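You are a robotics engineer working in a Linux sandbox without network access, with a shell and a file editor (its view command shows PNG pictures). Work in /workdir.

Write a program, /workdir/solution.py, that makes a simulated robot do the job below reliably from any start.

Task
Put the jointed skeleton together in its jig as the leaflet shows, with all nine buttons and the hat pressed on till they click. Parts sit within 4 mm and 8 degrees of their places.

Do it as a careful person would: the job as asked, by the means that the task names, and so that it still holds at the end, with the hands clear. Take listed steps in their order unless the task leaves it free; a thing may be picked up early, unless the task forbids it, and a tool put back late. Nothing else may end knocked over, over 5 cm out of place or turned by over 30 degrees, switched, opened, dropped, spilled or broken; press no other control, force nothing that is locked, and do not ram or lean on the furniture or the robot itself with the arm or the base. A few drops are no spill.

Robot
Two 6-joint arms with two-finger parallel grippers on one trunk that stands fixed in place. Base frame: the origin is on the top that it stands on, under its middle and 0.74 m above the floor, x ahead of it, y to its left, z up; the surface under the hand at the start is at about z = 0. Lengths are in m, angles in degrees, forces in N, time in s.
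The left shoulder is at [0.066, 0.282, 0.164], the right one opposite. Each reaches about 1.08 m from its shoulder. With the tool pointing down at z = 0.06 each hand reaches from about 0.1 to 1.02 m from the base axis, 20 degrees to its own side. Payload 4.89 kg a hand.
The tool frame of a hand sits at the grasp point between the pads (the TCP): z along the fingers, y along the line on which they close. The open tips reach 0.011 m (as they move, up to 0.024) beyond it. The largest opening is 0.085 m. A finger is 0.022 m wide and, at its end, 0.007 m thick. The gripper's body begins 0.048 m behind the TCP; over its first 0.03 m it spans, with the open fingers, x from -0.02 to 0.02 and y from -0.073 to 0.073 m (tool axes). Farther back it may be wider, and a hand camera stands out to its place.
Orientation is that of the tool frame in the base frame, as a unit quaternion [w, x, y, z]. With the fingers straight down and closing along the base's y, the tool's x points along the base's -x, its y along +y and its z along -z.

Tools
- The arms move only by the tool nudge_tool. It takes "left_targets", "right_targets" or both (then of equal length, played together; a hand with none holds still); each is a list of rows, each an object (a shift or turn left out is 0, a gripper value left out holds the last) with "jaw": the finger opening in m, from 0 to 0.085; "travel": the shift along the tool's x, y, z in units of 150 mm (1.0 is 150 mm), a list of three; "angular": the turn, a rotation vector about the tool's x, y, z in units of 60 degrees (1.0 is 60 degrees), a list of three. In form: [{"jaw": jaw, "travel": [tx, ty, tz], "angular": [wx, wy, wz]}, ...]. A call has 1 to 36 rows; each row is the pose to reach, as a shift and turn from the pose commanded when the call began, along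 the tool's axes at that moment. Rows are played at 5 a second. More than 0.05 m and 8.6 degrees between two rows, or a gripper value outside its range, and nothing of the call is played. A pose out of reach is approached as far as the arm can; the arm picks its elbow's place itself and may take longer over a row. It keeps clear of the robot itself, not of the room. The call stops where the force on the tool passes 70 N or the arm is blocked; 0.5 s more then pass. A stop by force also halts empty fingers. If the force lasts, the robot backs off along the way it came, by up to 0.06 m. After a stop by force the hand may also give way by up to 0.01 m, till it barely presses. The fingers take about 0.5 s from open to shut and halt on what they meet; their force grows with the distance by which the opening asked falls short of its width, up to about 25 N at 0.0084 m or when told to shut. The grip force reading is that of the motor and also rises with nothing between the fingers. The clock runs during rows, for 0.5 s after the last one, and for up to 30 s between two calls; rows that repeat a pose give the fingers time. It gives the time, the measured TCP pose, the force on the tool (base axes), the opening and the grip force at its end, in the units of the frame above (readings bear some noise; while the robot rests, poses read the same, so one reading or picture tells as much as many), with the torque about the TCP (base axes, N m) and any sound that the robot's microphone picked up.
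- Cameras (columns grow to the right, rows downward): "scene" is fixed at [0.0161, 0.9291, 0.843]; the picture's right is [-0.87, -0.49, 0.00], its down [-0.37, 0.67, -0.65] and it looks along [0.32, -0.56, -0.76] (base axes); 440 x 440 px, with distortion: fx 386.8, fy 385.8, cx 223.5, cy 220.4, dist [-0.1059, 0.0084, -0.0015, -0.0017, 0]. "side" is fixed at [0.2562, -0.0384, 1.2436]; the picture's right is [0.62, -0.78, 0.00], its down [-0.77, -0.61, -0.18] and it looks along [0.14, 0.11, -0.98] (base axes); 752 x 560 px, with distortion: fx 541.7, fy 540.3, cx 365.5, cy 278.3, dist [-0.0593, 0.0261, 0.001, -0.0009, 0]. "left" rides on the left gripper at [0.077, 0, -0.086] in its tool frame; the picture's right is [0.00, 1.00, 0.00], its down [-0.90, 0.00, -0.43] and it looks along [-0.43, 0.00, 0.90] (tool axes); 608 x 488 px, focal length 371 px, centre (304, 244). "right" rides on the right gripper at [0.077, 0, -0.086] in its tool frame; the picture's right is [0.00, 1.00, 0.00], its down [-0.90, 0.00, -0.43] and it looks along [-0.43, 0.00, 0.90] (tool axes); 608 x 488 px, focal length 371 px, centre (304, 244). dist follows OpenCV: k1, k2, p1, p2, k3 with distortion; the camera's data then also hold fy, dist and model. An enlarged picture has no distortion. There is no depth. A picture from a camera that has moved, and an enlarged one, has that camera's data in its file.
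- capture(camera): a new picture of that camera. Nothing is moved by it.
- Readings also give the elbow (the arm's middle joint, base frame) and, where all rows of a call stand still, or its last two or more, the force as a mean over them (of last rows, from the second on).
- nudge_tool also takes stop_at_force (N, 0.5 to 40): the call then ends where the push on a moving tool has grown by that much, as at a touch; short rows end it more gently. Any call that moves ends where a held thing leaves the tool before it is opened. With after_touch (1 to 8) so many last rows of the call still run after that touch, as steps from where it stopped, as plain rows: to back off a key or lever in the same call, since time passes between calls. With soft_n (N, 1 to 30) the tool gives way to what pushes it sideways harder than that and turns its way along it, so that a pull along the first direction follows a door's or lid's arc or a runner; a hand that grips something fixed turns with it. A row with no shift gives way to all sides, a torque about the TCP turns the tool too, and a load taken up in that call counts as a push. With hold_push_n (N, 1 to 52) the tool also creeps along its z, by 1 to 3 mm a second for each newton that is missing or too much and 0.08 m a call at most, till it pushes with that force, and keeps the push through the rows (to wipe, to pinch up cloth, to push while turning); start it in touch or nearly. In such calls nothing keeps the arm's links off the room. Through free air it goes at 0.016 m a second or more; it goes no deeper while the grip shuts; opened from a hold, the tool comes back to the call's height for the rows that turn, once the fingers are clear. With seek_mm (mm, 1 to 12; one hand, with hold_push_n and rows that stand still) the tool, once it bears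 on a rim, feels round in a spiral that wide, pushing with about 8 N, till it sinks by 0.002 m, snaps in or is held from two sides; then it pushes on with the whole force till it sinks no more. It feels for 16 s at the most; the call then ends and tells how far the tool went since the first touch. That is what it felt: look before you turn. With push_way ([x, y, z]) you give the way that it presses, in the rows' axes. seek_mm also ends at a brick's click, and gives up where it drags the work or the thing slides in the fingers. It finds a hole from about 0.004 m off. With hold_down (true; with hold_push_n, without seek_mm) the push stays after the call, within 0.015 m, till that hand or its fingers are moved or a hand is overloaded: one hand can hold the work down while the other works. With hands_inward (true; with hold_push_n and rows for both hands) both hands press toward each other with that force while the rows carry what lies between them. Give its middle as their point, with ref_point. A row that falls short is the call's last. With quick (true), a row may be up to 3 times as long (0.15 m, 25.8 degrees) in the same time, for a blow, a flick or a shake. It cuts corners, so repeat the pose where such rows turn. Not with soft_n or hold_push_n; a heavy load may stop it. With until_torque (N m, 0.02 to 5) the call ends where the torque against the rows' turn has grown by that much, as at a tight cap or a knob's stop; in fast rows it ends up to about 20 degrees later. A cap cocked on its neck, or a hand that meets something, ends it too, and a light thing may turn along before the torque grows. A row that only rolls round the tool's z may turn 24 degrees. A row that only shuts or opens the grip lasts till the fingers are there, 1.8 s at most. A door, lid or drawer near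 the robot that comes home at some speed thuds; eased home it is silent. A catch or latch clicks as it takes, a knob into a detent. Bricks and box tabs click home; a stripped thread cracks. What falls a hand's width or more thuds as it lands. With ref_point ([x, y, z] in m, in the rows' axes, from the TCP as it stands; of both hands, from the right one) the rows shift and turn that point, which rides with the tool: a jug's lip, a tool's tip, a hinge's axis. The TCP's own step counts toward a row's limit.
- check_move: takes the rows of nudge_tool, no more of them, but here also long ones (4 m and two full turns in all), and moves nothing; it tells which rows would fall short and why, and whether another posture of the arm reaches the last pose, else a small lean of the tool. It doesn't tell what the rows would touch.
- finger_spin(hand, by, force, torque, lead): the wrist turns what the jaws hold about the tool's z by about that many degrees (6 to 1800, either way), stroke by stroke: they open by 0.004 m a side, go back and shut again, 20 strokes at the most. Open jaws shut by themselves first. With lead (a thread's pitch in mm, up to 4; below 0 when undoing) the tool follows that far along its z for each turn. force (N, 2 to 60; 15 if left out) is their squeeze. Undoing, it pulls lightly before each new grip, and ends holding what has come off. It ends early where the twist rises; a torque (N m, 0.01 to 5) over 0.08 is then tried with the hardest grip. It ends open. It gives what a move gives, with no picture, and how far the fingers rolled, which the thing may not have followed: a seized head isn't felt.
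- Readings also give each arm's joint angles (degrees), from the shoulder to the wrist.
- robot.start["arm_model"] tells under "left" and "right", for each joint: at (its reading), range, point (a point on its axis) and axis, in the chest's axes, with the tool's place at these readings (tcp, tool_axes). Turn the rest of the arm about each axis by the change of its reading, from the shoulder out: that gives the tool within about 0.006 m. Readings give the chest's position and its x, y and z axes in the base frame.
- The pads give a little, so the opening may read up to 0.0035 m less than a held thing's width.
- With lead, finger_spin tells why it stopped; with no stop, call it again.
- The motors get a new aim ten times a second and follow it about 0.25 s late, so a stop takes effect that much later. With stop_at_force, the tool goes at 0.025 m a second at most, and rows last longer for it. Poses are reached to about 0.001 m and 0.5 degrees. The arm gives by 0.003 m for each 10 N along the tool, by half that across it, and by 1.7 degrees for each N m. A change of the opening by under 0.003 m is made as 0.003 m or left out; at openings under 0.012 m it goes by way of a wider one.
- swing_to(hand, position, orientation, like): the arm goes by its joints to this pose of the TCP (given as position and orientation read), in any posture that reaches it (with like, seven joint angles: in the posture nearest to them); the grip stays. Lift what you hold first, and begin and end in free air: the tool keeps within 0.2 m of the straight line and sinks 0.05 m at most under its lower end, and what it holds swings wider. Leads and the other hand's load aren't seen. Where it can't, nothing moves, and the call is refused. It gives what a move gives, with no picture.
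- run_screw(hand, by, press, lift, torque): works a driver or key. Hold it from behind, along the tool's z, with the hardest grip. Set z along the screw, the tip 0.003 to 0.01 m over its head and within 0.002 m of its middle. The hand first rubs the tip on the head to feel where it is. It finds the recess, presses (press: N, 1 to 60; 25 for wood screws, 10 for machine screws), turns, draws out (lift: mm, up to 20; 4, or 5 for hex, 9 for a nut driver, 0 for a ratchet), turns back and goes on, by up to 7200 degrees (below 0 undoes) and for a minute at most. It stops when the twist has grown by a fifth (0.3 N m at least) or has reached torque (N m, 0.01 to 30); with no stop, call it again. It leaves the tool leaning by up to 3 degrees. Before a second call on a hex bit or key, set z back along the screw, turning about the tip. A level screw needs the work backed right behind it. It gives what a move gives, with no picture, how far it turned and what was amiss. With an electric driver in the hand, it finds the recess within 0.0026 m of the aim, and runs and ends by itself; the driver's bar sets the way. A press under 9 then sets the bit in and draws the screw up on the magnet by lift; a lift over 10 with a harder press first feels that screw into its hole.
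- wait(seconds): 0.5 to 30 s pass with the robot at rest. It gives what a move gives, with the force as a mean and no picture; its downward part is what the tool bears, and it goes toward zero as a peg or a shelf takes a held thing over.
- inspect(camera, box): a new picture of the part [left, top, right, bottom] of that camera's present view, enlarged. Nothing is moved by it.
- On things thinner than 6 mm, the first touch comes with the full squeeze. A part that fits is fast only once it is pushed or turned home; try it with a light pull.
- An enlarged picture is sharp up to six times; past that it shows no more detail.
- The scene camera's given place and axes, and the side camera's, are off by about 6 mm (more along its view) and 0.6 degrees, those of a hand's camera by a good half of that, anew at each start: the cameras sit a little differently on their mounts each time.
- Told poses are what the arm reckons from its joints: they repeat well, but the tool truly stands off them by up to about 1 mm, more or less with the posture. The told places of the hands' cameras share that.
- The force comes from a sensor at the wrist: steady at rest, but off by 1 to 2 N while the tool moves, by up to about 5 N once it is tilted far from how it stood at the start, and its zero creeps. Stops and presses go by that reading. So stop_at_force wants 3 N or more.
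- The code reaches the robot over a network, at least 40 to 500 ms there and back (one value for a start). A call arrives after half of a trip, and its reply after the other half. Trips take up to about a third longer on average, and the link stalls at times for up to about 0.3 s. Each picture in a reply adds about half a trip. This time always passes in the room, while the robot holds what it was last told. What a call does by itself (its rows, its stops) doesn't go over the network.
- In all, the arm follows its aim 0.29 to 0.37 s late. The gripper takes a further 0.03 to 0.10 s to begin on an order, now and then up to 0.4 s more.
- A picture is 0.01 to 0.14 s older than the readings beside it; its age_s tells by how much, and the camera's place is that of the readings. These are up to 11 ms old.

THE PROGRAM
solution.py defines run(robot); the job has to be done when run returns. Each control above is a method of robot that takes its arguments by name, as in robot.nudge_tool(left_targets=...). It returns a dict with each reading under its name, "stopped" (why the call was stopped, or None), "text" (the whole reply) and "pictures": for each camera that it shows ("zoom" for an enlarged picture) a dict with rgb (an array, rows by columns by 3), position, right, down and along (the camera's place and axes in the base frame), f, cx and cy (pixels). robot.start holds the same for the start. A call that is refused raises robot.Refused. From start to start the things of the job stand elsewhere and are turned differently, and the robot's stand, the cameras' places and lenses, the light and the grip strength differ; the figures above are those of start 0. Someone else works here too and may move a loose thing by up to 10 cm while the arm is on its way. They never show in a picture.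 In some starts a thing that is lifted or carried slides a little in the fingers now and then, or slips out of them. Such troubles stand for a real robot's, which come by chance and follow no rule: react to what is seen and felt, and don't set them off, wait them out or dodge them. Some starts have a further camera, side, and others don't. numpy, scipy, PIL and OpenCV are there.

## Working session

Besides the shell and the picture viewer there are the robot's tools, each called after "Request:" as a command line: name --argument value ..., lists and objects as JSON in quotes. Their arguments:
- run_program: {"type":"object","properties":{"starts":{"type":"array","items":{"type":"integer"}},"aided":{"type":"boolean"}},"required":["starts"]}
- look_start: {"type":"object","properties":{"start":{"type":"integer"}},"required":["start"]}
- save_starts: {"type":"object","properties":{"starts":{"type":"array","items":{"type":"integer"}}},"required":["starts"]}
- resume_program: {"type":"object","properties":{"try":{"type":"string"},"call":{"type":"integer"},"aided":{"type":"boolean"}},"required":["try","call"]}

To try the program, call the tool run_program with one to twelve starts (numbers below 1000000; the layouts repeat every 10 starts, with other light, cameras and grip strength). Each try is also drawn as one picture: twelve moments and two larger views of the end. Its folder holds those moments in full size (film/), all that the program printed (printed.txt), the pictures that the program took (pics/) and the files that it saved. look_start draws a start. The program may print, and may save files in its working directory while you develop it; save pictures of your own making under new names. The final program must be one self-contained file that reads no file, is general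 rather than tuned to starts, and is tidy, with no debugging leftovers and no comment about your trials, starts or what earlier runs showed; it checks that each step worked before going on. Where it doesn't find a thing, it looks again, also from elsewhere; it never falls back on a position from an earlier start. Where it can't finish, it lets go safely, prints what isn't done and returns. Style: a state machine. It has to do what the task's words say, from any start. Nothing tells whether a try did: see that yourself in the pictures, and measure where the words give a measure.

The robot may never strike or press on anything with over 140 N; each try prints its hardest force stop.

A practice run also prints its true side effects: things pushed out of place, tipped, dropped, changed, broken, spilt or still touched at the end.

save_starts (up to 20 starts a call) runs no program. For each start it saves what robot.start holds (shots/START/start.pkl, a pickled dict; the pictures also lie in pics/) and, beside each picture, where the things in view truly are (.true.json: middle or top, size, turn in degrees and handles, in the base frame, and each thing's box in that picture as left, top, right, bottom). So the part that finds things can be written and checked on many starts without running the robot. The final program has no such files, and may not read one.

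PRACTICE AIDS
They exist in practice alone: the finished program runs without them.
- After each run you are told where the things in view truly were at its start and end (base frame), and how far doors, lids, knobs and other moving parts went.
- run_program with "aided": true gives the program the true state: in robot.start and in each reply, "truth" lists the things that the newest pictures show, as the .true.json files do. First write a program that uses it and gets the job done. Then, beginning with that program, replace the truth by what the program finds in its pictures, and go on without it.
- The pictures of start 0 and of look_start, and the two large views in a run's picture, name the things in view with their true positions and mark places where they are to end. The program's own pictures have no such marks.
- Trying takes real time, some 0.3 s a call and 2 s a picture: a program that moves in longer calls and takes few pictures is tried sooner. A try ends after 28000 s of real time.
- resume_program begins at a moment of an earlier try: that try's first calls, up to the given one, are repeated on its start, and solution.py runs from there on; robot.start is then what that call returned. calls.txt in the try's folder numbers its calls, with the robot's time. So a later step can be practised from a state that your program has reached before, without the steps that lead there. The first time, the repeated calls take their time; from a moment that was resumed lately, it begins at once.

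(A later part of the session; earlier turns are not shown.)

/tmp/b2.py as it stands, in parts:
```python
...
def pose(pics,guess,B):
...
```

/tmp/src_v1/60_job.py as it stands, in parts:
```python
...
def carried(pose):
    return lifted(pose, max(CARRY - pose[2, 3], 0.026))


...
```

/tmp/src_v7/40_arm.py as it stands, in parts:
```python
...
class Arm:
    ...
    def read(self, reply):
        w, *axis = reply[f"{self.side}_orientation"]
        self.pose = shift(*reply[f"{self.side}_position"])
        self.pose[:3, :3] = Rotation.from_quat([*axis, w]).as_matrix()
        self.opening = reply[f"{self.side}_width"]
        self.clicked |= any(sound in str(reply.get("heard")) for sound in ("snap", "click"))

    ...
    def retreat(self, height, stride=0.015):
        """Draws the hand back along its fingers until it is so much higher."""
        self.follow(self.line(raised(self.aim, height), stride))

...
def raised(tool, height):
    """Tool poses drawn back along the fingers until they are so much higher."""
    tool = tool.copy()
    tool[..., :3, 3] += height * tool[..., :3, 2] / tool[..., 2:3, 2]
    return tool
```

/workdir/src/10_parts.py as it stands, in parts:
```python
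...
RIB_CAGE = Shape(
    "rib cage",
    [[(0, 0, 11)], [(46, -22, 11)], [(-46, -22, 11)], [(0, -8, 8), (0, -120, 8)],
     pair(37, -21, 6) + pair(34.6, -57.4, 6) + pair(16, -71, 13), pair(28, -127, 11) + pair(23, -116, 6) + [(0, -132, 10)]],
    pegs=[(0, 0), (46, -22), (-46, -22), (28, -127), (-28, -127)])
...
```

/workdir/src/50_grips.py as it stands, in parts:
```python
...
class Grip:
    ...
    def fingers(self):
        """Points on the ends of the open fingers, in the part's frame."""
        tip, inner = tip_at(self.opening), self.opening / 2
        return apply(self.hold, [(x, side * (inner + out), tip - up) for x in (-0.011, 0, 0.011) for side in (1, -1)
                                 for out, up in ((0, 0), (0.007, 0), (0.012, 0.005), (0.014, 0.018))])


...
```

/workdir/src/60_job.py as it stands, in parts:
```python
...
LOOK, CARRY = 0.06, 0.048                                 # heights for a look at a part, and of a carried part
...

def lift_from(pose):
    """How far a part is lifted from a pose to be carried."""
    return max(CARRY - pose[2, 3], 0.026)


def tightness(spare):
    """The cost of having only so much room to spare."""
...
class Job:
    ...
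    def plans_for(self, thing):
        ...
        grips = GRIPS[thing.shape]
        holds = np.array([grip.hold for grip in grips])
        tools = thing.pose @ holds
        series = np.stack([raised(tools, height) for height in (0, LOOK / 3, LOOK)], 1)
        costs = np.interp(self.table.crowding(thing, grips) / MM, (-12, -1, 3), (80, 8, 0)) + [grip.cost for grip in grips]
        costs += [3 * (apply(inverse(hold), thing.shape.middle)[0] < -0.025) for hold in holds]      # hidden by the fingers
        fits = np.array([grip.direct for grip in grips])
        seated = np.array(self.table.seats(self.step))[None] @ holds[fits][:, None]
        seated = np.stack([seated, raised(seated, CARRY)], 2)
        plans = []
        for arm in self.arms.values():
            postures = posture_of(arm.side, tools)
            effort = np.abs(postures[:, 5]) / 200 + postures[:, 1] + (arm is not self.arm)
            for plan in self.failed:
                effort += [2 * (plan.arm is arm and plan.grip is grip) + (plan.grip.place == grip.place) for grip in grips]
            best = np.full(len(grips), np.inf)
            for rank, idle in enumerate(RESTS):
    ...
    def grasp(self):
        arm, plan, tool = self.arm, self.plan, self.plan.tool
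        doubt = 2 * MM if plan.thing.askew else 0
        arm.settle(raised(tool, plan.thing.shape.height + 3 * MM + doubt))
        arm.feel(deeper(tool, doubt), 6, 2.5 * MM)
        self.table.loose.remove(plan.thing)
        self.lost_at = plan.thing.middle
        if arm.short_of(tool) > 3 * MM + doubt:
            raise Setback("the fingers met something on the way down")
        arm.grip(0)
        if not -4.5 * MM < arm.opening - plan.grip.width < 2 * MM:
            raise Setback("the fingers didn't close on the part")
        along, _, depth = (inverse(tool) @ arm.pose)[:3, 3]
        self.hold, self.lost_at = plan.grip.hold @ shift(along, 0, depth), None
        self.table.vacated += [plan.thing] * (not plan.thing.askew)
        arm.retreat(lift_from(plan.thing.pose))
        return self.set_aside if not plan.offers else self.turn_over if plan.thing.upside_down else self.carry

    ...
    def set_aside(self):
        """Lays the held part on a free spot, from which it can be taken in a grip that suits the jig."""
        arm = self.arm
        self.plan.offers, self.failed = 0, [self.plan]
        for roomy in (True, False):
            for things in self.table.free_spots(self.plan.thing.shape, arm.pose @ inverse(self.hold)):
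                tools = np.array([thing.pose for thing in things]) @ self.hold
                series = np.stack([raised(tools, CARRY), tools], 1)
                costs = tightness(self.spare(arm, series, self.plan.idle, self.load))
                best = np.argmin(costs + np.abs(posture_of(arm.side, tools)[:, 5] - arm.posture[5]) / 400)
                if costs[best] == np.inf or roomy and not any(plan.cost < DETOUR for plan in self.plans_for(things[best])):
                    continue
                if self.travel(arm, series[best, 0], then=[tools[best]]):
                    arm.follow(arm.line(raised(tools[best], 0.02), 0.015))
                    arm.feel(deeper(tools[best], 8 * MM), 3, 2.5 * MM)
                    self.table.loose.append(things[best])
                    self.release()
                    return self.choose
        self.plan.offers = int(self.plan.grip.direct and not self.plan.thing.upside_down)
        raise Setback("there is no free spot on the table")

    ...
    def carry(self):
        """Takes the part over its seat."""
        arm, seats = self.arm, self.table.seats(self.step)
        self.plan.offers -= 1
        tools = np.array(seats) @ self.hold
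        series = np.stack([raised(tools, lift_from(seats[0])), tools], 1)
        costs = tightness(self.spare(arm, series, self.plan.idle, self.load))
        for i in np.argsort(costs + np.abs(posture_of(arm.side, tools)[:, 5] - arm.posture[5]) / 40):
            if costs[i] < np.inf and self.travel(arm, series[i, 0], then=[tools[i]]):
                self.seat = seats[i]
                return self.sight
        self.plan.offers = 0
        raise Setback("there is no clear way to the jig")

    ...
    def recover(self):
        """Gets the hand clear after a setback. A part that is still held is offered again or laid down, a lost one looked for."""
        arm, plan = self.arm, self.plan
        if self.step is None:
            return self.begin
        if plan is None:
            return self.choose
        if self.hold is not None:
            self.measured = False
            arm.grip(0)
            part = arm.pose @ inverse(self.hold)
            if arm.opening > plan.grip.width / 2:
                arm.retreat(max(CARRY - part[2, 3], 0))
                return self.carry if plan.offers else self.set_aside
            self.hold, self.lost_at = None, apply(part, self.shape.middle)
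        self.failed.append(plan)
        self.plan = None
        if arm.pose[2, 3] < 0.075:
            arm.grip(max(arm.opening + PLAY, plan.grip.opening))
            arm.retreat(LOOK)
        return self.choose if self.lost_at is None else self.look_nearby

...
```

```bash
cd /workdir && cat src/30_model.py src/40_arm.py
```

```text
# ---------------------------------------------------------------- the robot's shape

BASE = np.array([0.06, 0.42, 0.164])          # the left arm's; the right arm is its mirror image
UPPER, FORE, WRIST, ASIDE, TOOL = 0.425, 0.392, 0.1, 0.134, 0.242
HAND_BALLS = np.array(                        # x, y, z and radius in the tool's frame
    [(0, 0, z, 0.04) for z in (-0.26, -0.22, -0.18, -0.14, -0.1)]
    + [(0.082, 0, -0.099, 0.02), (-0.042, 0, -0.105, 0.018)]
    + [(0, y, z, 0.016) for y in (-0.055, 0.055) for z in (-0.085, -0.06)]
    + [(0, y, -0.035, 0.016) for y in (-0.03, 0.03)]
    + [(0, y, z, 0.011) for y in (-0.016, 0.016) for z in (-0.01, 0.014)])
FINGER_BALLS = HAND_BALLS[:, 2] > -0.02
POST = [((0, 0, 0), (0, 0, 0.02), 0.05), ((0, 0, 0), (0, 0, 0.16), 0.025),
        ((0, 0, 0.16), (-0.1, 0, 0.16), 0.04), ((-0.08, 0, 0.16), (-0.35, 0, 0.9), 0.035)]
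POST = [np.array(column, float)[None] for column in zip(*POST)]
ROW_SHIFT, ROW_TURN = 0.04, 7.5
SELF_GAP, ROOM_GAP, AMPLE = 0.018, 0.004, 0.018       # the gaps to keep, and what is ample beyond them
CAP_GAP = 0.025                                       # the forearm's end has corners that its capsule doesn't cover
WRIST_GAP = 0.013                                     # the robot keeps so much more between a wrist and its shoulder
LEAST_SELF_GAP = 0.007                                # where nothing else will do, and the robot allows it
RESTS = np.array([(heading, 0.33, 0.32, 0, 0, 0) for heading in (60, 105, 160)], float)


def mirror_of(side):
    return np.array([1.0, 1.0 if side == "left" else -1.0, 1.0, 1.0])


def posture_of(side, pose):
    """An arm's posture: heading, reach of the wrist, height of the TCP, and the wrist's three angles."""
    mirror = mirror_of(side)
    pose = pose * mirror * mirror[:, None]
    wrist = pose[..., :3, 3] - TOOL * pose[..., :3, 2] - BASE
    radius = np.maximum(np.hypot(wrist[..., 0], wrist[..., 1]), ASIDE + MM)
    heading = np.degrees(np.arctan2(wrist[..., 1], wrist[..., 0]) + np.arcsin(ASIDE / radius))
    angles = Rotation.from_matrix((turn("z", -heading) @ pose @ DOWN)[..., :3, :3]).as_euler("YXZ", degrees=True)
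    return np.stack([wrap(heading), np.sqrt(radius ** 2 - ASIDE ** 2), pose[..., 2, 3], *angles.T], -1)


class Figure:
    """An arm in a series of postures: its tool poses, its links as capsules, and which postures exist."""

    def __init__(self, side, postures):
        heading, reach, height, pitch, roll, spin = np.atleast_2d(postures).T
        plane = turn("z", heading)
        ahead, across, up = (plane[:, :3, i] for i in range(3))
        tool = plane @ turn("y", pitch) @ turn("x", roll) @ turn("z", spin) @ DOWN
        rise = height - TOOL * tool[:, 2, 2] - BASE[2]
        out = reach - WRIST * np.cos(np.radians(pitch))
        high = rise + WRIST * np.sin(np.radians(pitch))
        cosine = (out ** 2 + high ** 2 - UPPER ** 2 - FORE ** 2) / (2 * UPPER * FORE)
        bend = np.arccos(np.clip(cosine, -1, 1))
        lean = np.arctan2(out, high) - np.arctan2(FORE * np.sin(bend), UPPER + FORE * np.cos(bend))

        def at(along, aside, above):
            return BASE + np.reshape(along, (-1, 1)) * ahead - aside * across + np.reshape(above, (-1, 1)) * up

        elbow = UPPER * np.sin(lean), UPPER * np.cos(lean)
        centre = at(reach, ASIDE, rise)
        knuckle = at(out, ASIDE, high)
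        tool[:, :3, 3] = centre + TOOL * tool[:, :3, 2]
        mirror = mirror_of(side)
        links = [(at(0, 0, -0.164), at(0, 0, -0.1), 0.075), (at(0, 0, -0.1), at(0, 0, 0.02), 0.06),
                 (at(0, 0.038, 0), at(0, 0.158, 0), 0.06), (at(0, 0.138, 0), at(elbow[0], 0.138, elbow[1]), 0.05),
                 (at(elbow[0], 0.027, elbow[1]), at(elbow[0], 0.147, elbow[1]), 0.07),
                 (at(elbow[0], 0.007, elbow[1]), at(out, 0.007, high), 0.038),
                 (at(out, -0.013, high), knuckle, 0.05), (knuckle - 0.2 * (centre - knuckle), centre, 0.04),
                 (centre, tool[:, :3, 3] - 0.07 * tool[:, :3, 2], 0.07)]
        self.starts = np.stack([link[0] for link in links], 1) * mirror[:3]
        self.ends = np.stack([link[1] for link in links], 1) * mirror[:3]
        self.radii = np.array([link[2] for link in links])
        self.tool = tool * mirror * mirror[:, None]
        bend, lean = np.degrees(bend), np.degrees(lean)
        self.possible = ((bend > 25) & (bend < 162) & (np.abs(lean) < 93) & (np.abs(heading) < 168)
                         & (np.abs(spin) < 171) & (np.abs(roll) < 65) & (lean + bend - pitch < 268))

    @property
    def shoulder(self):
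        """The capsules from the foot up to the upper arm."""
        return self.starts[:, :4], self.ends[:, :4], self.radii[:4]

    def link_balls(self, link, count):
        steps = np.linspace(0, 1, count)[:, None]
        start, end = self.starts[:, link, None], self.ends[:, link, None]
        return start + steps * (end - start), np.full(count, self.radii[link])

    def tool_balls(self, balls):
        return balls[:, :3] @ self.tool[:, :3, :3].transpose(0, 2, 1) + self.tool[:, None, :3, 3], balls[:, 3]


def gap_between(balls, starts, ends, radii):
    """Least gap between balls and capsules, for each posture."""
    centres, sizes = balls
    gaps = segment_distance(centres[:, :, None], starts[:, None], ends[:, None]) - sizes[:, None] - radii
    return gaps.min((1, 2))


def join(*groups):
    return np.concatenate([group[0] for group in groups], 1), np.concatenate([group[1] for group in groups])


class Room:
    """Tells how much room an arm has, and finds ways for it."""

    def __init__(self):
        self.leaflet = None
        self.wall = 0.7                       # how far ahead there is room

    def furniture_gap(self, balls):
        centres, sizes = balls
        x, y, z = np.moveaxis(apply(shift(-0.46, 0, 0) if self.leaflet is None else inverse(self.leaflet), centres), -1, 0)
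        beside = -1.0 if self.leaflet is None else np.abs(y) - LEAFLET_WIDTH / 2
        ahead = z * np.cos(np.radians(LEAFLET_SLOPE)) - x * np.sin(np.radians(LEAFLET_SLOPE))
        above = z - LEAFLET_HEIGHT * np.sin(np.radians(LEAFLET_SLOPE))
        return (np.minimum(np.maximum(np.maximum(ahead, beside), above), self.wall - centres[..., 0]) - sizes).min(1)

    def clearance(self, side, postures, idle, load=None):
        """The room to spare in each posture, while the other arm stands in the posture idle; below 0 won't do."""
        arm, other = Figure(side, postures), Figure(opposite(side), idle)
        hand, cap = arm.tool_balls(HAND_BALLS), arm.link_balls(6, 3)
        wrist = join(cap, arm.link_balls(7, 2))
        whole = join(hand, wrist, arm.link_balls(3, 6), arm.link_balls(4, 3), arm.link_balls(5, 7))
        own = np.min([gap_between(hand, *arm.shoulder), gap_between(wrist, *arm.shoulder) - WRIST_GAP,
                      gap_between(whole, *POST), gap_between(whole, other.starts, other.ends, other.radii)], 0)
        gaps = [np.maximum(own - SELF_GAP, (own - LEAST_SELF_GAP) / 5),
                self.furniture_gap(whole) - ROOM_GAP, self.furniture_gap(cap) - CAP_GAP,
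                (hand[0][..., 2] - hand[1])[:, ~FINGER_BALLS].min(1) - PEG_TOP,
                (cap[0][..., 2] - cap[1]).min(1) - JIG_TOP - PEG_TOP - CAP_GAP]
        if load is not None:
            balls = arm.tool_balls(load)
            gaps += [self.furniture_gap(balls), gap_between(balls, *POST)]
            gaps += [gap_between(balls, *figure.shoulder) for figure in (arm, other)]
        return np.where(arm.possible, np.min(gaps, 0), -1.0)

    def routes(self, side, start, goal, idle, load=None):
        """Series of tool poses that lead from one posture to another; first those that are low, short and roomy."""
        direct = leg(side, start, goal)
        if self.clearance(side, direct, idle, load).min() > AMPLE:
            yield Figure(side, direct).tool
        ways = [direct]
        for height in (0, 0.2, 0.36):
            for reach in (None, 0.3, 0.4, 0.5):
                vias = [np.r_[end[0], reach or end[1], max(height, end[2]), end[3:]] for end in (start, goal)]
                for corners in ([start, *vias, goal], [start, vias[0], goal], [start, vias[1], goal]):
                    ways.append(np.concatenate([leg(side, a, b) for a, b in zip(corners, corners[1:])]))
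        least = min(self.clearance(side, np.array([start, goal]), idle, load).min(), 0) - 2 * MM
        costs = []
        for postures in ways:
            spare = self.clearance(side, postures, idle, load)
            tight = np.maximum(1 - spare / AMPLE, 0)
            costs.append(len(postures) + 8 * (tight ** 2).sum() + 30 * postures[:, 2].max() if spare.min() > least else np.inf)
        for index in np.argsort(costs)[:12]:
            if costs[index] < np.inf:
                yield Figure(side, ways[index]).tool


def opposite(side):
    return "right" if side == "left" else "left"


def leg(side, start, goal):
    """Postures after start up to goal, a row apart."""
    tool = Figure(side, np.linspace(start, goal, 9)).tool
    strides = np.linalg.norm(np.diff(tool[:, :3, 3], axis=0), axis=1) / ROW_SHIFT
    turns = Rotation.from_matrix(tool[1:, :3, :3] @ tool[:-1, :3, :3].transpose(0, 2, 1)).magnitude() / np.radians(ROW_TURN)
    return np.linspace(start, goal, int(8 * max(strides.max(), turns.max())) + 2)[1:]


# ---------------------------------------------------------------- moving an arm

class Setback(Exception):
    """Something didn't go as planned."""


class Cramped(Setback):
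    """An arm fell short of a pose, since it keeps clear of the robot itself."""


def deeper(tool, depth):
    """A tool pose moved along the fingers."""
    return tool @ shift(0, 0, depth)


class Arm:
    def __init__(self, robot, side):
        self.robot, self.side = robot, side
        self.clicked = False
        self.read(robot.start)
        self.aim = self.pose                              # the pose that the arm was last told
        self.lens = robot.start["pictures"][side]
        self.mount = inverse(self.pose) @ camera_pose(self.lens)
        self.correction = np.eye(4)                       # from the camera's told pose to its true one

    def read(self, reply):
        w, *axis = reply[f"{self.side}_orientation"]
        self.pose = shift(*reply[f"{self.side}_position"])
        self.pose[:3, :3] = Rotation.from_quat([*axis, w]).as_matrix()
        self.opening = reply[f"{self.side}_width"]
        self.clicked |= any(sound in str(reply.get("heard")) for sound in ("snap", "click"))

    @property
    def posture(self):
        return posture_of(self.side, self.aim)

    def targets(self, poses, jaw=None):
        """Tool poses as the rows of a call."""
        rows, last = [], np.zeros(3)
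        for pose in poses:
            step = untwist(inverse(self.aim) @ pose)
            angles = np.degrees(step[3:])
            if np.linalg.norm(angles - last) > 180:
                angles *= 1 - 360 / np.linalg.norm(angles)
            rows.append({"travel": (step[:3] / 0.15).tolist(), "angular": (angles / 60).tolist()})
            last = angles
        if jaw is not None:
            rows[0]["jaw"] = float(jaw)
        return {f"{self.side}_targets": rows}

    def allows(self, poses):
        """Asks the robot whether the arm can go through these tool poses."""
        picks = np.unique(np.linspace(0, len(poses) - 1, 36).round().astype(int))
        return "fall short" not in self.robot.check_move(**self.targets([poses[i] for i in picks]))["text"]

    def play(self, poses, jaw=None, **options):
        """Goes through tool poses. Gives the reason if the robot stopped on the way, else None."""
        for first in range(0, len(poses), 20):
            batch = poses[first:first + 20]
            reply = self.robot.nudge_tool(**self.targets(batch, jaw), **options)
            self.read(reply)
            self.aim = self.pose if reply["stopped"] else batch[-1]
            if reply["stopped"]:
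                return reply["stopped"]
        return None

    def follow(self, poses, jaw=None):
        """Goes through tool poses in free air, and comes to rest."""
        stopped = self.play([*poses, poses[-1]], jaw)
        error = np.linalg.norm((self.pose - poses[-1])[:3, 3])
        if error > 3 * MM or angle_between(self.pose, poses[-1]) > 2:
            self.aim = self.pose
        if stopped:
            raise Setback(stopped)
        if error > 15 * MM:
            raise Cramped(f"the {self.side} arm fell short")

    def line(self, goal, stride):
        step = untwist(inverse(self.aim) @ goal)
        count = int(max(np.linalg.norm(step[:3]) / stride, np.degrees(np.linalg.norm(step[3:])) / ROW_TURN)) + 1
        return [self.aim @ twist(step * (i + 1) / count) for i in range(count)]

    def retreat(self, height, stride=0.015):
        """Draws the hand back along its fingers until it is so much higher."""
        self.follow(self.line(raised(self.aim, height), stride))

    def settle(self, goal):
        """Goes to a pose and takes out what the joints fall short by."""
        self.follow(self.line(goal, 0.02))
        for _ in range(3):
            error = untwist(inverse(self.pose) @ goal)
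            if np.linalg.norm(error[:2]) < 0.35 * MM and np.degrees(np.linalg.norm(error[3:])) < 0.5:
                break
            self.follow([self.aim @ twist(0.85 * error)])

    def feel(self, goal, force, stride=2 * MM):
        """Goes slowly along the fingers as far as a goal, unless it meets this force, and ends barely pressing."""
        start = self.aim
        stopped = self.play(self.line(deeper(start, self.short_of(goal)), stride), stop_at_force=force)
        reached = deeper(start, (inverse(start) @ self.pose)[2, 3])
        if stopped:
            self.aim = reached
        elif self.short_of(goal) > MM:
            self.play([reached])

    def short_of(self, goal):
        """How far a tool pose still lies ahead of the fingers."""
        return (inverse(self.pose) @ goal)[2, 3]

    def grip(self, opening):
        self.play([self.aim] * 2, opening)

    def picture(self, thing=None):
        """A picture of all that the camera sees, or an enlarged one of a thing."""
        if thing is None:
            return self.develop(self.robot.capture(camera=self.side)["pictures"][self.side])
        x, y, depth = apply(inverse(self.pose @ self.mount @ self.correction), thing.middle)
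        focal = self.lens["f"] / depth
        return self.enlarge(self.lens["cx"] + focal * x, self.lens["cy"] + focal * y, focal * (thing.shape.radius + 0.03))

    def enlarge(self, column, row, radius):
        size = np.array(self.lens["rgb"].shape[1::-1])
        half = size / 2 * np.clip(2 * radius / size[1], 0.2, 1)
        middle = np.clip((column, row), half, size - half)
        box = [int(value) for value in np.r_[middle - half, middle + half].round()]
        return self.develop(self.robot.inspect(camera=self.side, box=box)["pictures"]["zoom"])

    def develop(self, data):
        return Picture(data, self.correction).behind(self.pose, finger_solids(self.opening))


def raised(tool, height):
    """Tool poses drawn back along the fingers until they are so much higher."""
    tool = tool.copy()
    tool[..., :3, 3] += height * tool[..., :3, 2] / tool[..., 2:3, 2]
    return tool
```

```bash
cd /workdir && cat src/50_grips.py src/55_table.py dev/debug.py dev/stress.py
```

```text
# ---------------------------------------------------------------- ways to hold the parts

PLAY = 3.5 * MM                                           # between a part and each open finger


@dataclass(eq=False)
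class Grip:
    hold: np.ndarray                                      # the tool's pose in the part's frame
    place: tuple                                          # where in the part's drawing it pinches
    width: float
    direct: bool                                          # the part need not be taken anew for what comes next
    cost: float

    @property
    def opening(self):
        return self.width + 2 * PLAY

    @property
    def fingers(self):
        """Points on the ends of the open fingers, in the part's frame."""
        tip, inner = tip_at(self.opening), self.opening / 2
        return apply(self.hold, [(x, side * (inner + out), tip - up) for x in (-0.011, 0, 0.011) for side in (1, -1)
                                 for out, up in ((0, 0), (0.007, 0), (0.012, 0.005), (0.014, 0.018))])


def grips_at(u, v, directions, width, direct=False, height=1.5, cost=0.0):
    """Grips that pinch a part at a place of its drawing, upright or, to get it out of a corner, leaning."""
    grips = []
    for direction in directions:
        for yaw in (direction - 90, direction + 90):
            for lean in (0, -15, 15, -30, 30, -45, 45):
                corner = 0.011 * np.sin(np.radians(abs(lean)))
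                pinch = -0.011 * np.sign(lean) * min(abs(lean) / 40, 0.9)
                hold = flat(u * MM, v * MM, height * MM + corner - abs(pinch) * corner / 0.011, yaw) @ turn("y", lean) @ DOWN
                hold = hold @ shift(-pinch, 0, -tip_at(width * MM))
                grips.append(Grip(hold, (u * MM, v * MM), width * MM, direct and not lean, cost + abs(lean) / 10))
    return grips


def peg_grips(shape):
    return [grip for peg in shape.pegs for grip in grips_at(*peg[:2] / MM, range(0, 180, 30), 6, height=9.5, cost=4)]


def link_grips(half):
    shaft = grips_at(0, 0, [0], 13.7, True) + [grip for v in (9, -9) for grip in grips_at(0, v, [0], 13.7, cost=1)]
    return shaft + [grip for end in (1, -1) for direction in (0, 28, -28)
                    for grip in grips_at(-7 * end * np.sin(np.radians(direction)), end * (half + 7 * np.cos(np.radians(direction))),
                                         [direction], 22, cost=3)]


GRIPS = {
    RIB_CAGE: grips_at(0, -97, [0], 16, True) + peg_grips(RIB_CAGE),
    FOREARM: grips_at(0, -24.5, [0], 13.6, True) + grips_at(0, -36, [0], 13.6, cost=1) + peg_grips(FOREARM),
    UPPER_ARM: link_grips(33),
    THIGH: link_grips(41),
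    SKULL: grips_at(0, 0, [0], 22, True) + grips_at(0, 46, [0, 26, -26], 54, cost=1),
    HAT: grips_at(0, 12, [90], 36.2, True) + grips_at(0, 19, [0], 33.5, cost=2),
    BUTTON: grips_at(0, 0, range(0, 180, 15), 16, True, height=3),
}
GRIPS[TOPPLED_BUTTON] = grips_at(0, 0, [0], 16, height=4) + [
    Grip(flat(0, 0, 6.5 * MM, -90) @ turn("y", -30) @ DOWN @ shift(0, 0, -tip_at(16 * MM)), (0, 0), 16 * MM, True, 0)]
GRIPS.update({shin: grips_at(0, -28, [0], 13.6, True) + grips_at(0, -44, [0], 13.6, cost=1) + peg_grips(shin)
              for shin in (LEFT_SHIN, RIGHT_SHIN)})
GRIPS.update({back: [replace(grip, direct=grip.hold[1, 2] < -0.6 and grip.hold[2, 0] < 0) for grip in GRIPS[bone] if grip.width > 0.01]
              for bone, back in BACKS.items()})           # to be turned over, it is held leaning far towards its peg


# ---------------------------------------------------------------- what lies on the table

class Table:
    """What is known of the jig, the parts that lie about and the parts that are fitted."""

    def __init__(self):
        self.jig = None
        self.loose = []
        self.fitted = {}                                  # by their steps
        self.vacated = []                                 # parts as they lay before they were taken
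        self.extent = np.zeros(len(COMPASS))              # how far the table is known to reach, in each direction

    @property
    def plate(self):
        return Thing(JIG_PLATE, self.jig)

    def lying(self, shape):
        shapes = (shape, TOPPLED_BUTTON if shape is BUTTON else BACKS.get(shape))
        return [thing for thing in self.loose if thing.shape in shapes]

    @property
    def complete(self):
        shapes = Counter(thing.shape for thing in [*self.loose, *self.fitted.values()])
        return all(shapes[shape] >= count for shape, count in KIT.items())

    def note(self, picture, shapes=KIT):
        """Adds the things that a picture shows lying flat on the table."""
        found = picture.behind_things(self.fitted.values()).search(shapes)
        self.loose = distinct([thing for thing in found if self.plate.gap(thing.outline).min() > -4 * MM] + self.loose)
        for thing in (self.plate, *self.loose):
            self.extent = np.maximum(self.extent, thing.extent)

    def note_stray(self, picture, shape):
        """Adds a part that has come to lie on the jig, askew on something else, or upside down."""
        shapes = [shape, BACKS[shape]] if shape in BACKS else [shape]
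        alike = [thing for thing in (*self.loose, *self.fitted.values()) if thing.shape.tint in (shape.tint, HAT.tint)]
        apart = [thing for thing in alike if thing is not self.fitted.get("rib cage")]
        passes = [(alike, 0.55 if shape is BUTTON else 0.7)]
        for known, trust in passes + [(apart, 0.8)] * (apart != alike):               # on the rib cage it shows by its shadow
            masked = picture.behind_things(known)
            found = [thing for floor in (0.005, 0.015, 0.025) for thing in masked.search(shapes, floor, ASKEW, trust)]
            for thing in distinct([thing for thing in found if self.believable(masked, thing)]):
                self.loose.append(replace(thing, askew=True))
                return

    def believable(self, picture, thing):
        """Tells a stray part from a print on the jig, and from other things of a like outline."""
        if not -3 * MM < thing.middle[2] - thing.shape.height < 0.04 or thing.upside_down and tilt_of(thing.pose) < 6:
            return False
        inside = apply(thing.pose, thing.shape.rim - 3 * MM * thing.shape.normals)
        off_print = picture.behind(self.jig, JIG.solids).shows(inside[None]).mean() > 0.4
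        return picture.has_colour(thing) or thing.shape is not BUTTON and thing.trust > 0.9 and off_print

    def sights(self, picture):
        """What a picture may show of the prints and the fitted bones, each with what lies above it masked."""
        sights = []
        things = [*self.fitted.values(), *(Thing(shape, self.jig) for name, shape in PRINTS.items() if name not in self.fitted)]
        for layer in (3, 2, 1, 0):
            level = [thing for thing in things if round(thing.pose[2, 3] / PLATE) == layer]
            sights += [(picture, thing) for thing in level if layer < 3]
            picture = picture.behind_things(level)
        return sights

    def offset(self, picture):
        """Where the assembly is in a picture, as a motion from where it is noted."""
        motion, match, _ = align(self.sights(picture), np.array([1, 1, 0.4, 1, 1, 4]) * MM, 2.5 * MM)
        return motion if match > 0.5 else np.eye(4)

    def remeasure(self, picture):
        """Notes anew just where each fitted bone lies. One that has come out of its slot counts as loose again."""
        offset = self.offset(picture)
        linked = {JOINTS[joint][0] for link in LINKS if link in self.fitted for joint in LINKS[link][1:]}
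        unlinked = {self.fitted[name]: name for name in SLOTS if name not in linked}
        for masked, thing in self.sights(picture):
            seen = masked.fit_or_askew(thing.shape, offset @ thing.pose, SEATED, 2.5 * MM)
            if seen.askew and seen.trust > 0.85 and thing in unlinked:
                del self.fitted[unlinked[thing]]
                self.loose.append(seen)
            elif seen.trust > 0.7 and not seen.askew:
                thing.pose = levelled(inverse(offset) @ seen.pose, thing.pose[2, 3])

    def peg(self, joint):
        part, index = JOINTS[joint]
        return apply(self.fitted[part].pose, self.fitted[part].shape.pegs[index])[:2]

    def seats(self, step):
        """The poses, all as good as each other, in which a step's part is to end."""
        if step in SLOTS:
            return [self.jig @ SLOTS[step][1]]
        if step in LINKS:
            upper, lower = (self.peg(joint) for joint in LINKS[step][1:])
            yaw = np.degrees(np.arctan2(*(upper - lower)[::-1]))
            return [flat(*(upper + lower) / 2, JIG_TOP + PLATE, yaw + side) for side in (90, -90)]
        if step == "skull":
            head = apply(self.jig, (0, 0.049, 0))[:2] - self.peg("neck")
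            return [flat(*self.peg("neck"), JIG_TOP + PLATE, np.degrees(np.arctan2(head[1], head[0])) - 90)]
        if step == "hat":
            return [self.fitted["skull"].pose @ shift(*SKULL.pegs[0, :2], PLATE)]
        return [flat(*self.peg(step.removesuffix(" button")), JIG_TOP + 2.05 * PLATE, yaw) for yaw in range(0, 360, 30)]

    def crowding(self, thing, grips):
        """How far the open fingers stay from everything else, for each grip."""
        points = apply(thing.pose, np.array([grip.fingers for grip in grips]))
        gaps = np.minimum(points[..., 2] + 2 * MM, 0.02)
        for other in [*self.loose, *self.fitted.values(), self.plate]:
            if other is not thing and other.gap(thing.middle) < thing.shape.radius + 0.06:
                over = points[..., 2] - other.pose[2, 3] - other.shape.height
                gaps = np.minimum(gaps, np.maximum(other.gap(points), over + 2 * MM))
                for peg in apply(other.pose, other.shape.pegs):
                    beside = np.linalg.norm((points - peg)[..., :2], axis=-1) - 6 * MM
                    gaps = np.minimum(gaps, np.maximum(beside, points[..., 2] - peg[2] + 2 * MM))
        return gaps.min(1)

    def has_room(self, things, margin):
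        """Those of some things at one place that lie within what is known of the table, and clear of all else."""
        middle, radius = things[0].middle, things[0].shape.radius
        others = [other for other in (self.plate, *self.loose) if other.gap(middle) < radius + margin]
        return [thing for thing in things if (thing.extent < self.extent + radius / 3).all()
                and all(other.gap(thing.outline).min() > margin for other in others)]

    def free_spots(self, shape, near):
        """For each open place on the table, the nearest first, the ways in which a part can lie there."""
        places = [(x, y) for x in np.arange(0.14, 0.69, 0.03) for y in np.arange(-0.66, 0.67, 0.03)
                  if np.hypot(x - BASE[0], abs(y) - BASE[1]) > 0.25
                  and all(np.linalg.norm(thing.middle[:2] - (x, y)) > 0.04 for thing in self.vacated if thing.shape is shape)]
        centred = shift(*-shape.middle[:2], 0) @ shape.rest
        for margin in (0.03, 0.016):
            for x, y in sorted(places, key=lambda place: np.linalg.norm(place - near[:2, 3])):
                things = [Thing(shape, flat(x, y, 0, yaw_of(near) + yaw) @ centred) for yaw in range(0, 360, 45)]
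                if things := self.has_room(things, margin):
                    yield things
        for thing in self.vacated:
            if thing.shape is shape and self.has_room([thing], 2 * MM):
                yield [replace(thing)]


# ================================================================ DEBUG LAYER
import pickle, time, traceback
np.set_printoptions(suppress=True, precision=2, linewidth=200)
_LOG=open('log.txt','w',buffering=1); _print=print
def print(*a,**k):
    own=traceback.extract_stack(limit=2)[0].name in ('call','g','align','_note','_run','_examine_button')
    _print(*(() if own else ('!!',f'#{_SPY.n}')),*a,**k,file=_LOG)
    if not own: _print(*a,**k)
_T0=time.time(); _N=[0]; _PICS=[]; _FITS=[]
def _p(pose): return f"({pose[0,3]*1e3:.1f},{pose[1,3]*1e3:.1f},{pose[2,3]*1e3:.1f} y{yaw_of(pose):.1f} t{min(tilt_of(pose),180-tilt_of(pose)):.1f})"
class _Spy:
    def __init__(s, r): s._r=r; s.start=r.start; s.Refused=r.Refused; s.n=0; s.clock=0
    def __getattr__(s, name):
        def call(**kw):
            if s.n>1500 or time.time()-_T0>3600: raise SystemError('debug guard')
            s.n+=1; o=getattr(s._r,name)(**kw)
            if name in ('capture','inspect'):
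                _N[0]=s.n; return o
            if name=='check_move':
                if 'every row' not in o['text']: print(f"    #{s.n} check: {len(list(kw.values())[0])} rows: {o['text'][:150]}")
                return o
            side='left' if 'left_targets' in kw or kw.get('hand')=='left' else 'right'
            opts={k:v for k,v in kw.items() if 'targets' not in k}
            extra={k:v for k,v in o.items() if k not in ('head pan, tilt','text','pictures','stopped','clock','chest position','chest axes') and not k.startswith(('left','right','stopped','hardest press','stops so far'))}
            if 'out of reach' in o['text']: print('    #%d'%s.n,[l for l in o['text'].split('\n') if 'out of reach' in l][0][:200])
            if opts or extra or o.get('stopped') or VERBOSE:
                st=(o.get('stopped') or ''); st='STOP' if 'as much as was asked' in st else st[:200]
                print(f"    #{s.n} {side[0]} n={len(kw.get(side+'_targets',[]))} {list(opts.values())} -> p={np.array(o.get(side+'_position'))*1e3} F={o.get(side+'_contact_force')} w={o.get(side+'_width')} {extra or ''} {st}")
            s.clock=o.get('clock'); return o
        return call
VERBOSE=False
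def _wrap_state(name):
    f=getattr(Job,name)
    def g(self,*a):
        if name=='choose':
            T=self.table
            _STATES[_SPY.n]=dict(jig=T.jig,leaflet=self.room.leaflet,wall=self.room.wall,extent=T.extent,side=self.arm.side,loose=[(t.shape.name,t.pose,t.match,t.share,t.askew) for t in T.loose],fitted={k:t.pose for k,t in T.fitted.items()},corr={k:a.correction for k,a in self.arms.items()},aim={k:a.aim for k,a in self.arms.items()},mount={k:a.mount for k,a in self.arms.items()})
            n0=_SPY.n
        r=f(self,*a)
        if name=='choose' and r==self.approach:
            p=self.plan; print(f"[{_SPY.clock}s @{n0} {time.time()-_T0:.0f}s] {self.step}: {p.arm.side} at {_p(p.thing.pose)} offers={p.offers} lean={180-tilt_of(p.grip.hold):.0f} w={p.grip.width*1e3:.0f} idle={p.idle[0]} cost={p.cost:.1f}{' ASKEW' if p.thing.askew else ''}")
        if name=='survey':
            print('survey',_SPY.clock,f'{time.time()-_T0:.0f}s','jig',_p(self.table.jig),'leaflet',_p(self.room.leaflet),'wall',self.room.wall,[(a.side,untwist(a.correction)*1e3) for a in self.arms.values()])
            print('  counts',{k.name:len(self.table.lying(k)) for k in KIT if len(self.table.lying(k))!=KIT[k]} or 'complete')
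        if name in ('search','press','set_aside','recover','measure','look_nearby','turn_over','make_room'): print(f'  #{_SPY.n} {name} ->',r.__name__)
        if name=='insert': print(f'    insert done, clicked={self.arm.clicked}')
        return r
    g.__name__=name; setattr(Job,name,g)
_STATES={}
for _n in ('choose','survey','set_aside','recover','search','press','measure','look_nearby','turn_over','make_room'): _wrap_state(_n)
_align=align
def align(sights,freedom,reach):
    r=_align(sights,freedom,reach); fr=traceback.extract_stack(limit=5); who=[f.name for f in fr[:-1]]
    if not {'search','calibrate','<listcomp>','<genexpr>','note_stray'}&set(who) and not ('remeasure' in who and 'fit_or_askew' in who):
        mid=np.mean([t.middle for _,t in sights],0); d=untwist(r[0]); R=_PICS[-1]['pose'][:3,:3]
        print(f"    pic#{_N[0]} {who[-2]}/{sights[0][1].shape.name if who[-1]=='fit' else 'assembly'}: d={(apply(r[0],mid)-mid)@R*1e3} rot={np.degrees(d[3:])@R} match={r[1]:.2f} share={r[2]:.2f}")
        _FITS.append((_N[0],[(next((k+' print' for k,v in PRINTS.items() if v is t.shape),t.shape.name),t.pose,r[0]@t.pose) for _,t in sights]))
    return r
_dev=Arm.develop
def _develop(self,data):
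    _PICS.append(dict(n=_N[0],side=self.side,pose=self.pose,opening=self.opening,corr=self.correction,data={k:v for k,v in data.items() if k!='rgb'})); return _dev(self,data)
Arm.develop=_develop
_eb=Job.examine_button
def _examine_button(self,picture,thing):
    r=_eb(self,picture,thing)
    if r is None or r.askew or thing.askew: print(f"    pic#{_N[0]} BUTTON ->",r and (r.shape.name,_p(r.pose),r.askew))
    return r
Job.examine_button=_examine_button
_feel=Arm.feel
def _note(self,goal,force,*a):
    _feel(self,goal,force,*a); print(f"       short {self.short_of(goal)*1e3:.1f} side {(inverse(self.pose)@goal)[:2,3]*1e3}")
Arm.feel=_note
_PREPARE=None
def run(robot): _run(robot)
def _run(robot):
    global _SPY
    _SPY=_Spy(robot)
    try: (_PREPARE(_SPY) if _PREPARE else Job(_SPY)).run()
    finally:
        print('END clock',_SPY.clock,'calls',_SPY.n,'pics',len(_PICS),f'{time.time()-_T0:.0f}s')
        pickle.dump(dict(states=_STATES,pics=_PICS,fits=_FITS),open('log.pkl','wb'))

# ================================================================ practice drops
_carry=Job.carry; _DROPPED=set(); _RNG=[]
def carry(self):
    r=_carry(self)
    if not _RNG: _RNG.append(np.random.default_rng(int(abs(self.table.jig[0,3])*1e7)%100000))
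    rng=_RNG[0]
    if self.step in _DROPPED: return r
    _DROPPED.add(self.step)
    if rng.random()>(0.25 if self.shape is BUTTON else 0.7 if self.shape in (HAT,SKULL) else 0.35): return r
    arm=self.arm; here=arm.aim
    for _ in range(10):
        way=np.r_[COMPASS[rng.integers(180)],0]; at=rng.uniform(0.0,0.09)
        poses=[shift(*way*(at+0.03*(2-i)))@here for i in range(5)]
        if self.spare(arm,np.array(poses),self.plan.idle,self.load)>0.004: break
    else: return r
    arm.follow(arm.line(poses[0],0.02))
    t=arm.targets(poses[1:]); t[f'{arm.side}_targets'][1]['jaw']=min(arm.opening+0.012,0.085)
    arm.read(self.robot.nudge_tool(**t)); arm.aim=arm.pose
    raise Setback('PRACTICE DROP')
Job.carry=carry
```

```bash
cd /workdir && cp -r src /tmp/src_v8 && python3 - <<'E'
p='src/60_job.py'; s=open(p).read()
s=s.replace('''def lift_from(pose):
    """How far a part is lifted from a pose to be carried."""
    return max(CARRY - pose[2, 3], 0.026)


''','')
s=s.replace('''    @property
    def load(self):''','''    @property
    def height(self):
        """How high the part is carried. The rib cage may droop in the fingers."""
        return CARRY + 0.02 * (self.shape is RIB_CAGE)

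    def lift_from(self, pose):
        return max(self.height - pose[2, 3], 0.026)

    @property
    def load(self):''')
s=s.replace("arm.retreat(lift_from(","arm.retreat(self.lift_from(").replace("raised(tools, lift_from(","raised(tools, self.lift_from(")
s=s.replace("raised(seated, CARRY)","raised(seated, self.height)").replace("raised(tools, CARRY)","raised(tools, self.height)").replace("max(CARRY - part[2, 3], 0)","max(self.height - part[2, 3], 0)")
open(p,'w').write(s)
E
grep -n "CARRY\|lift_from" src/*.py
sed -i 's/(0.25 if self.shape is BUTTON else 0.7 if self.shape in (HAT,SKULL) else 0.35)/(0.6 if self.shape is BUTTON else 0.0)/' dev/stress.py && grep -n "rng.random" dev/stress.py && ./build.sh dev/stress.py
```

```text
src/60_job.py:21:LOOK, CARRY = 0.06, 0.048                                 # heights for a look at a part, and of a carried part
src/60_job.py:90:        return CARRY + 0.02 * (self.shape is RIB_CAGE)
src/60_job.py:92:    def lift_from(self, pose):
src/60_job.py:382:        arm.retreat(self.lift_from(plan.thing.pose))
src/60_job.py:435:        series = np.stack([raised(tools, self.lift_from(seats[0])), tools], 1)
10:    if rng.random()>(0.6 if self.shape is BUTTON else 0.0): return r
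1705 solution.py
```

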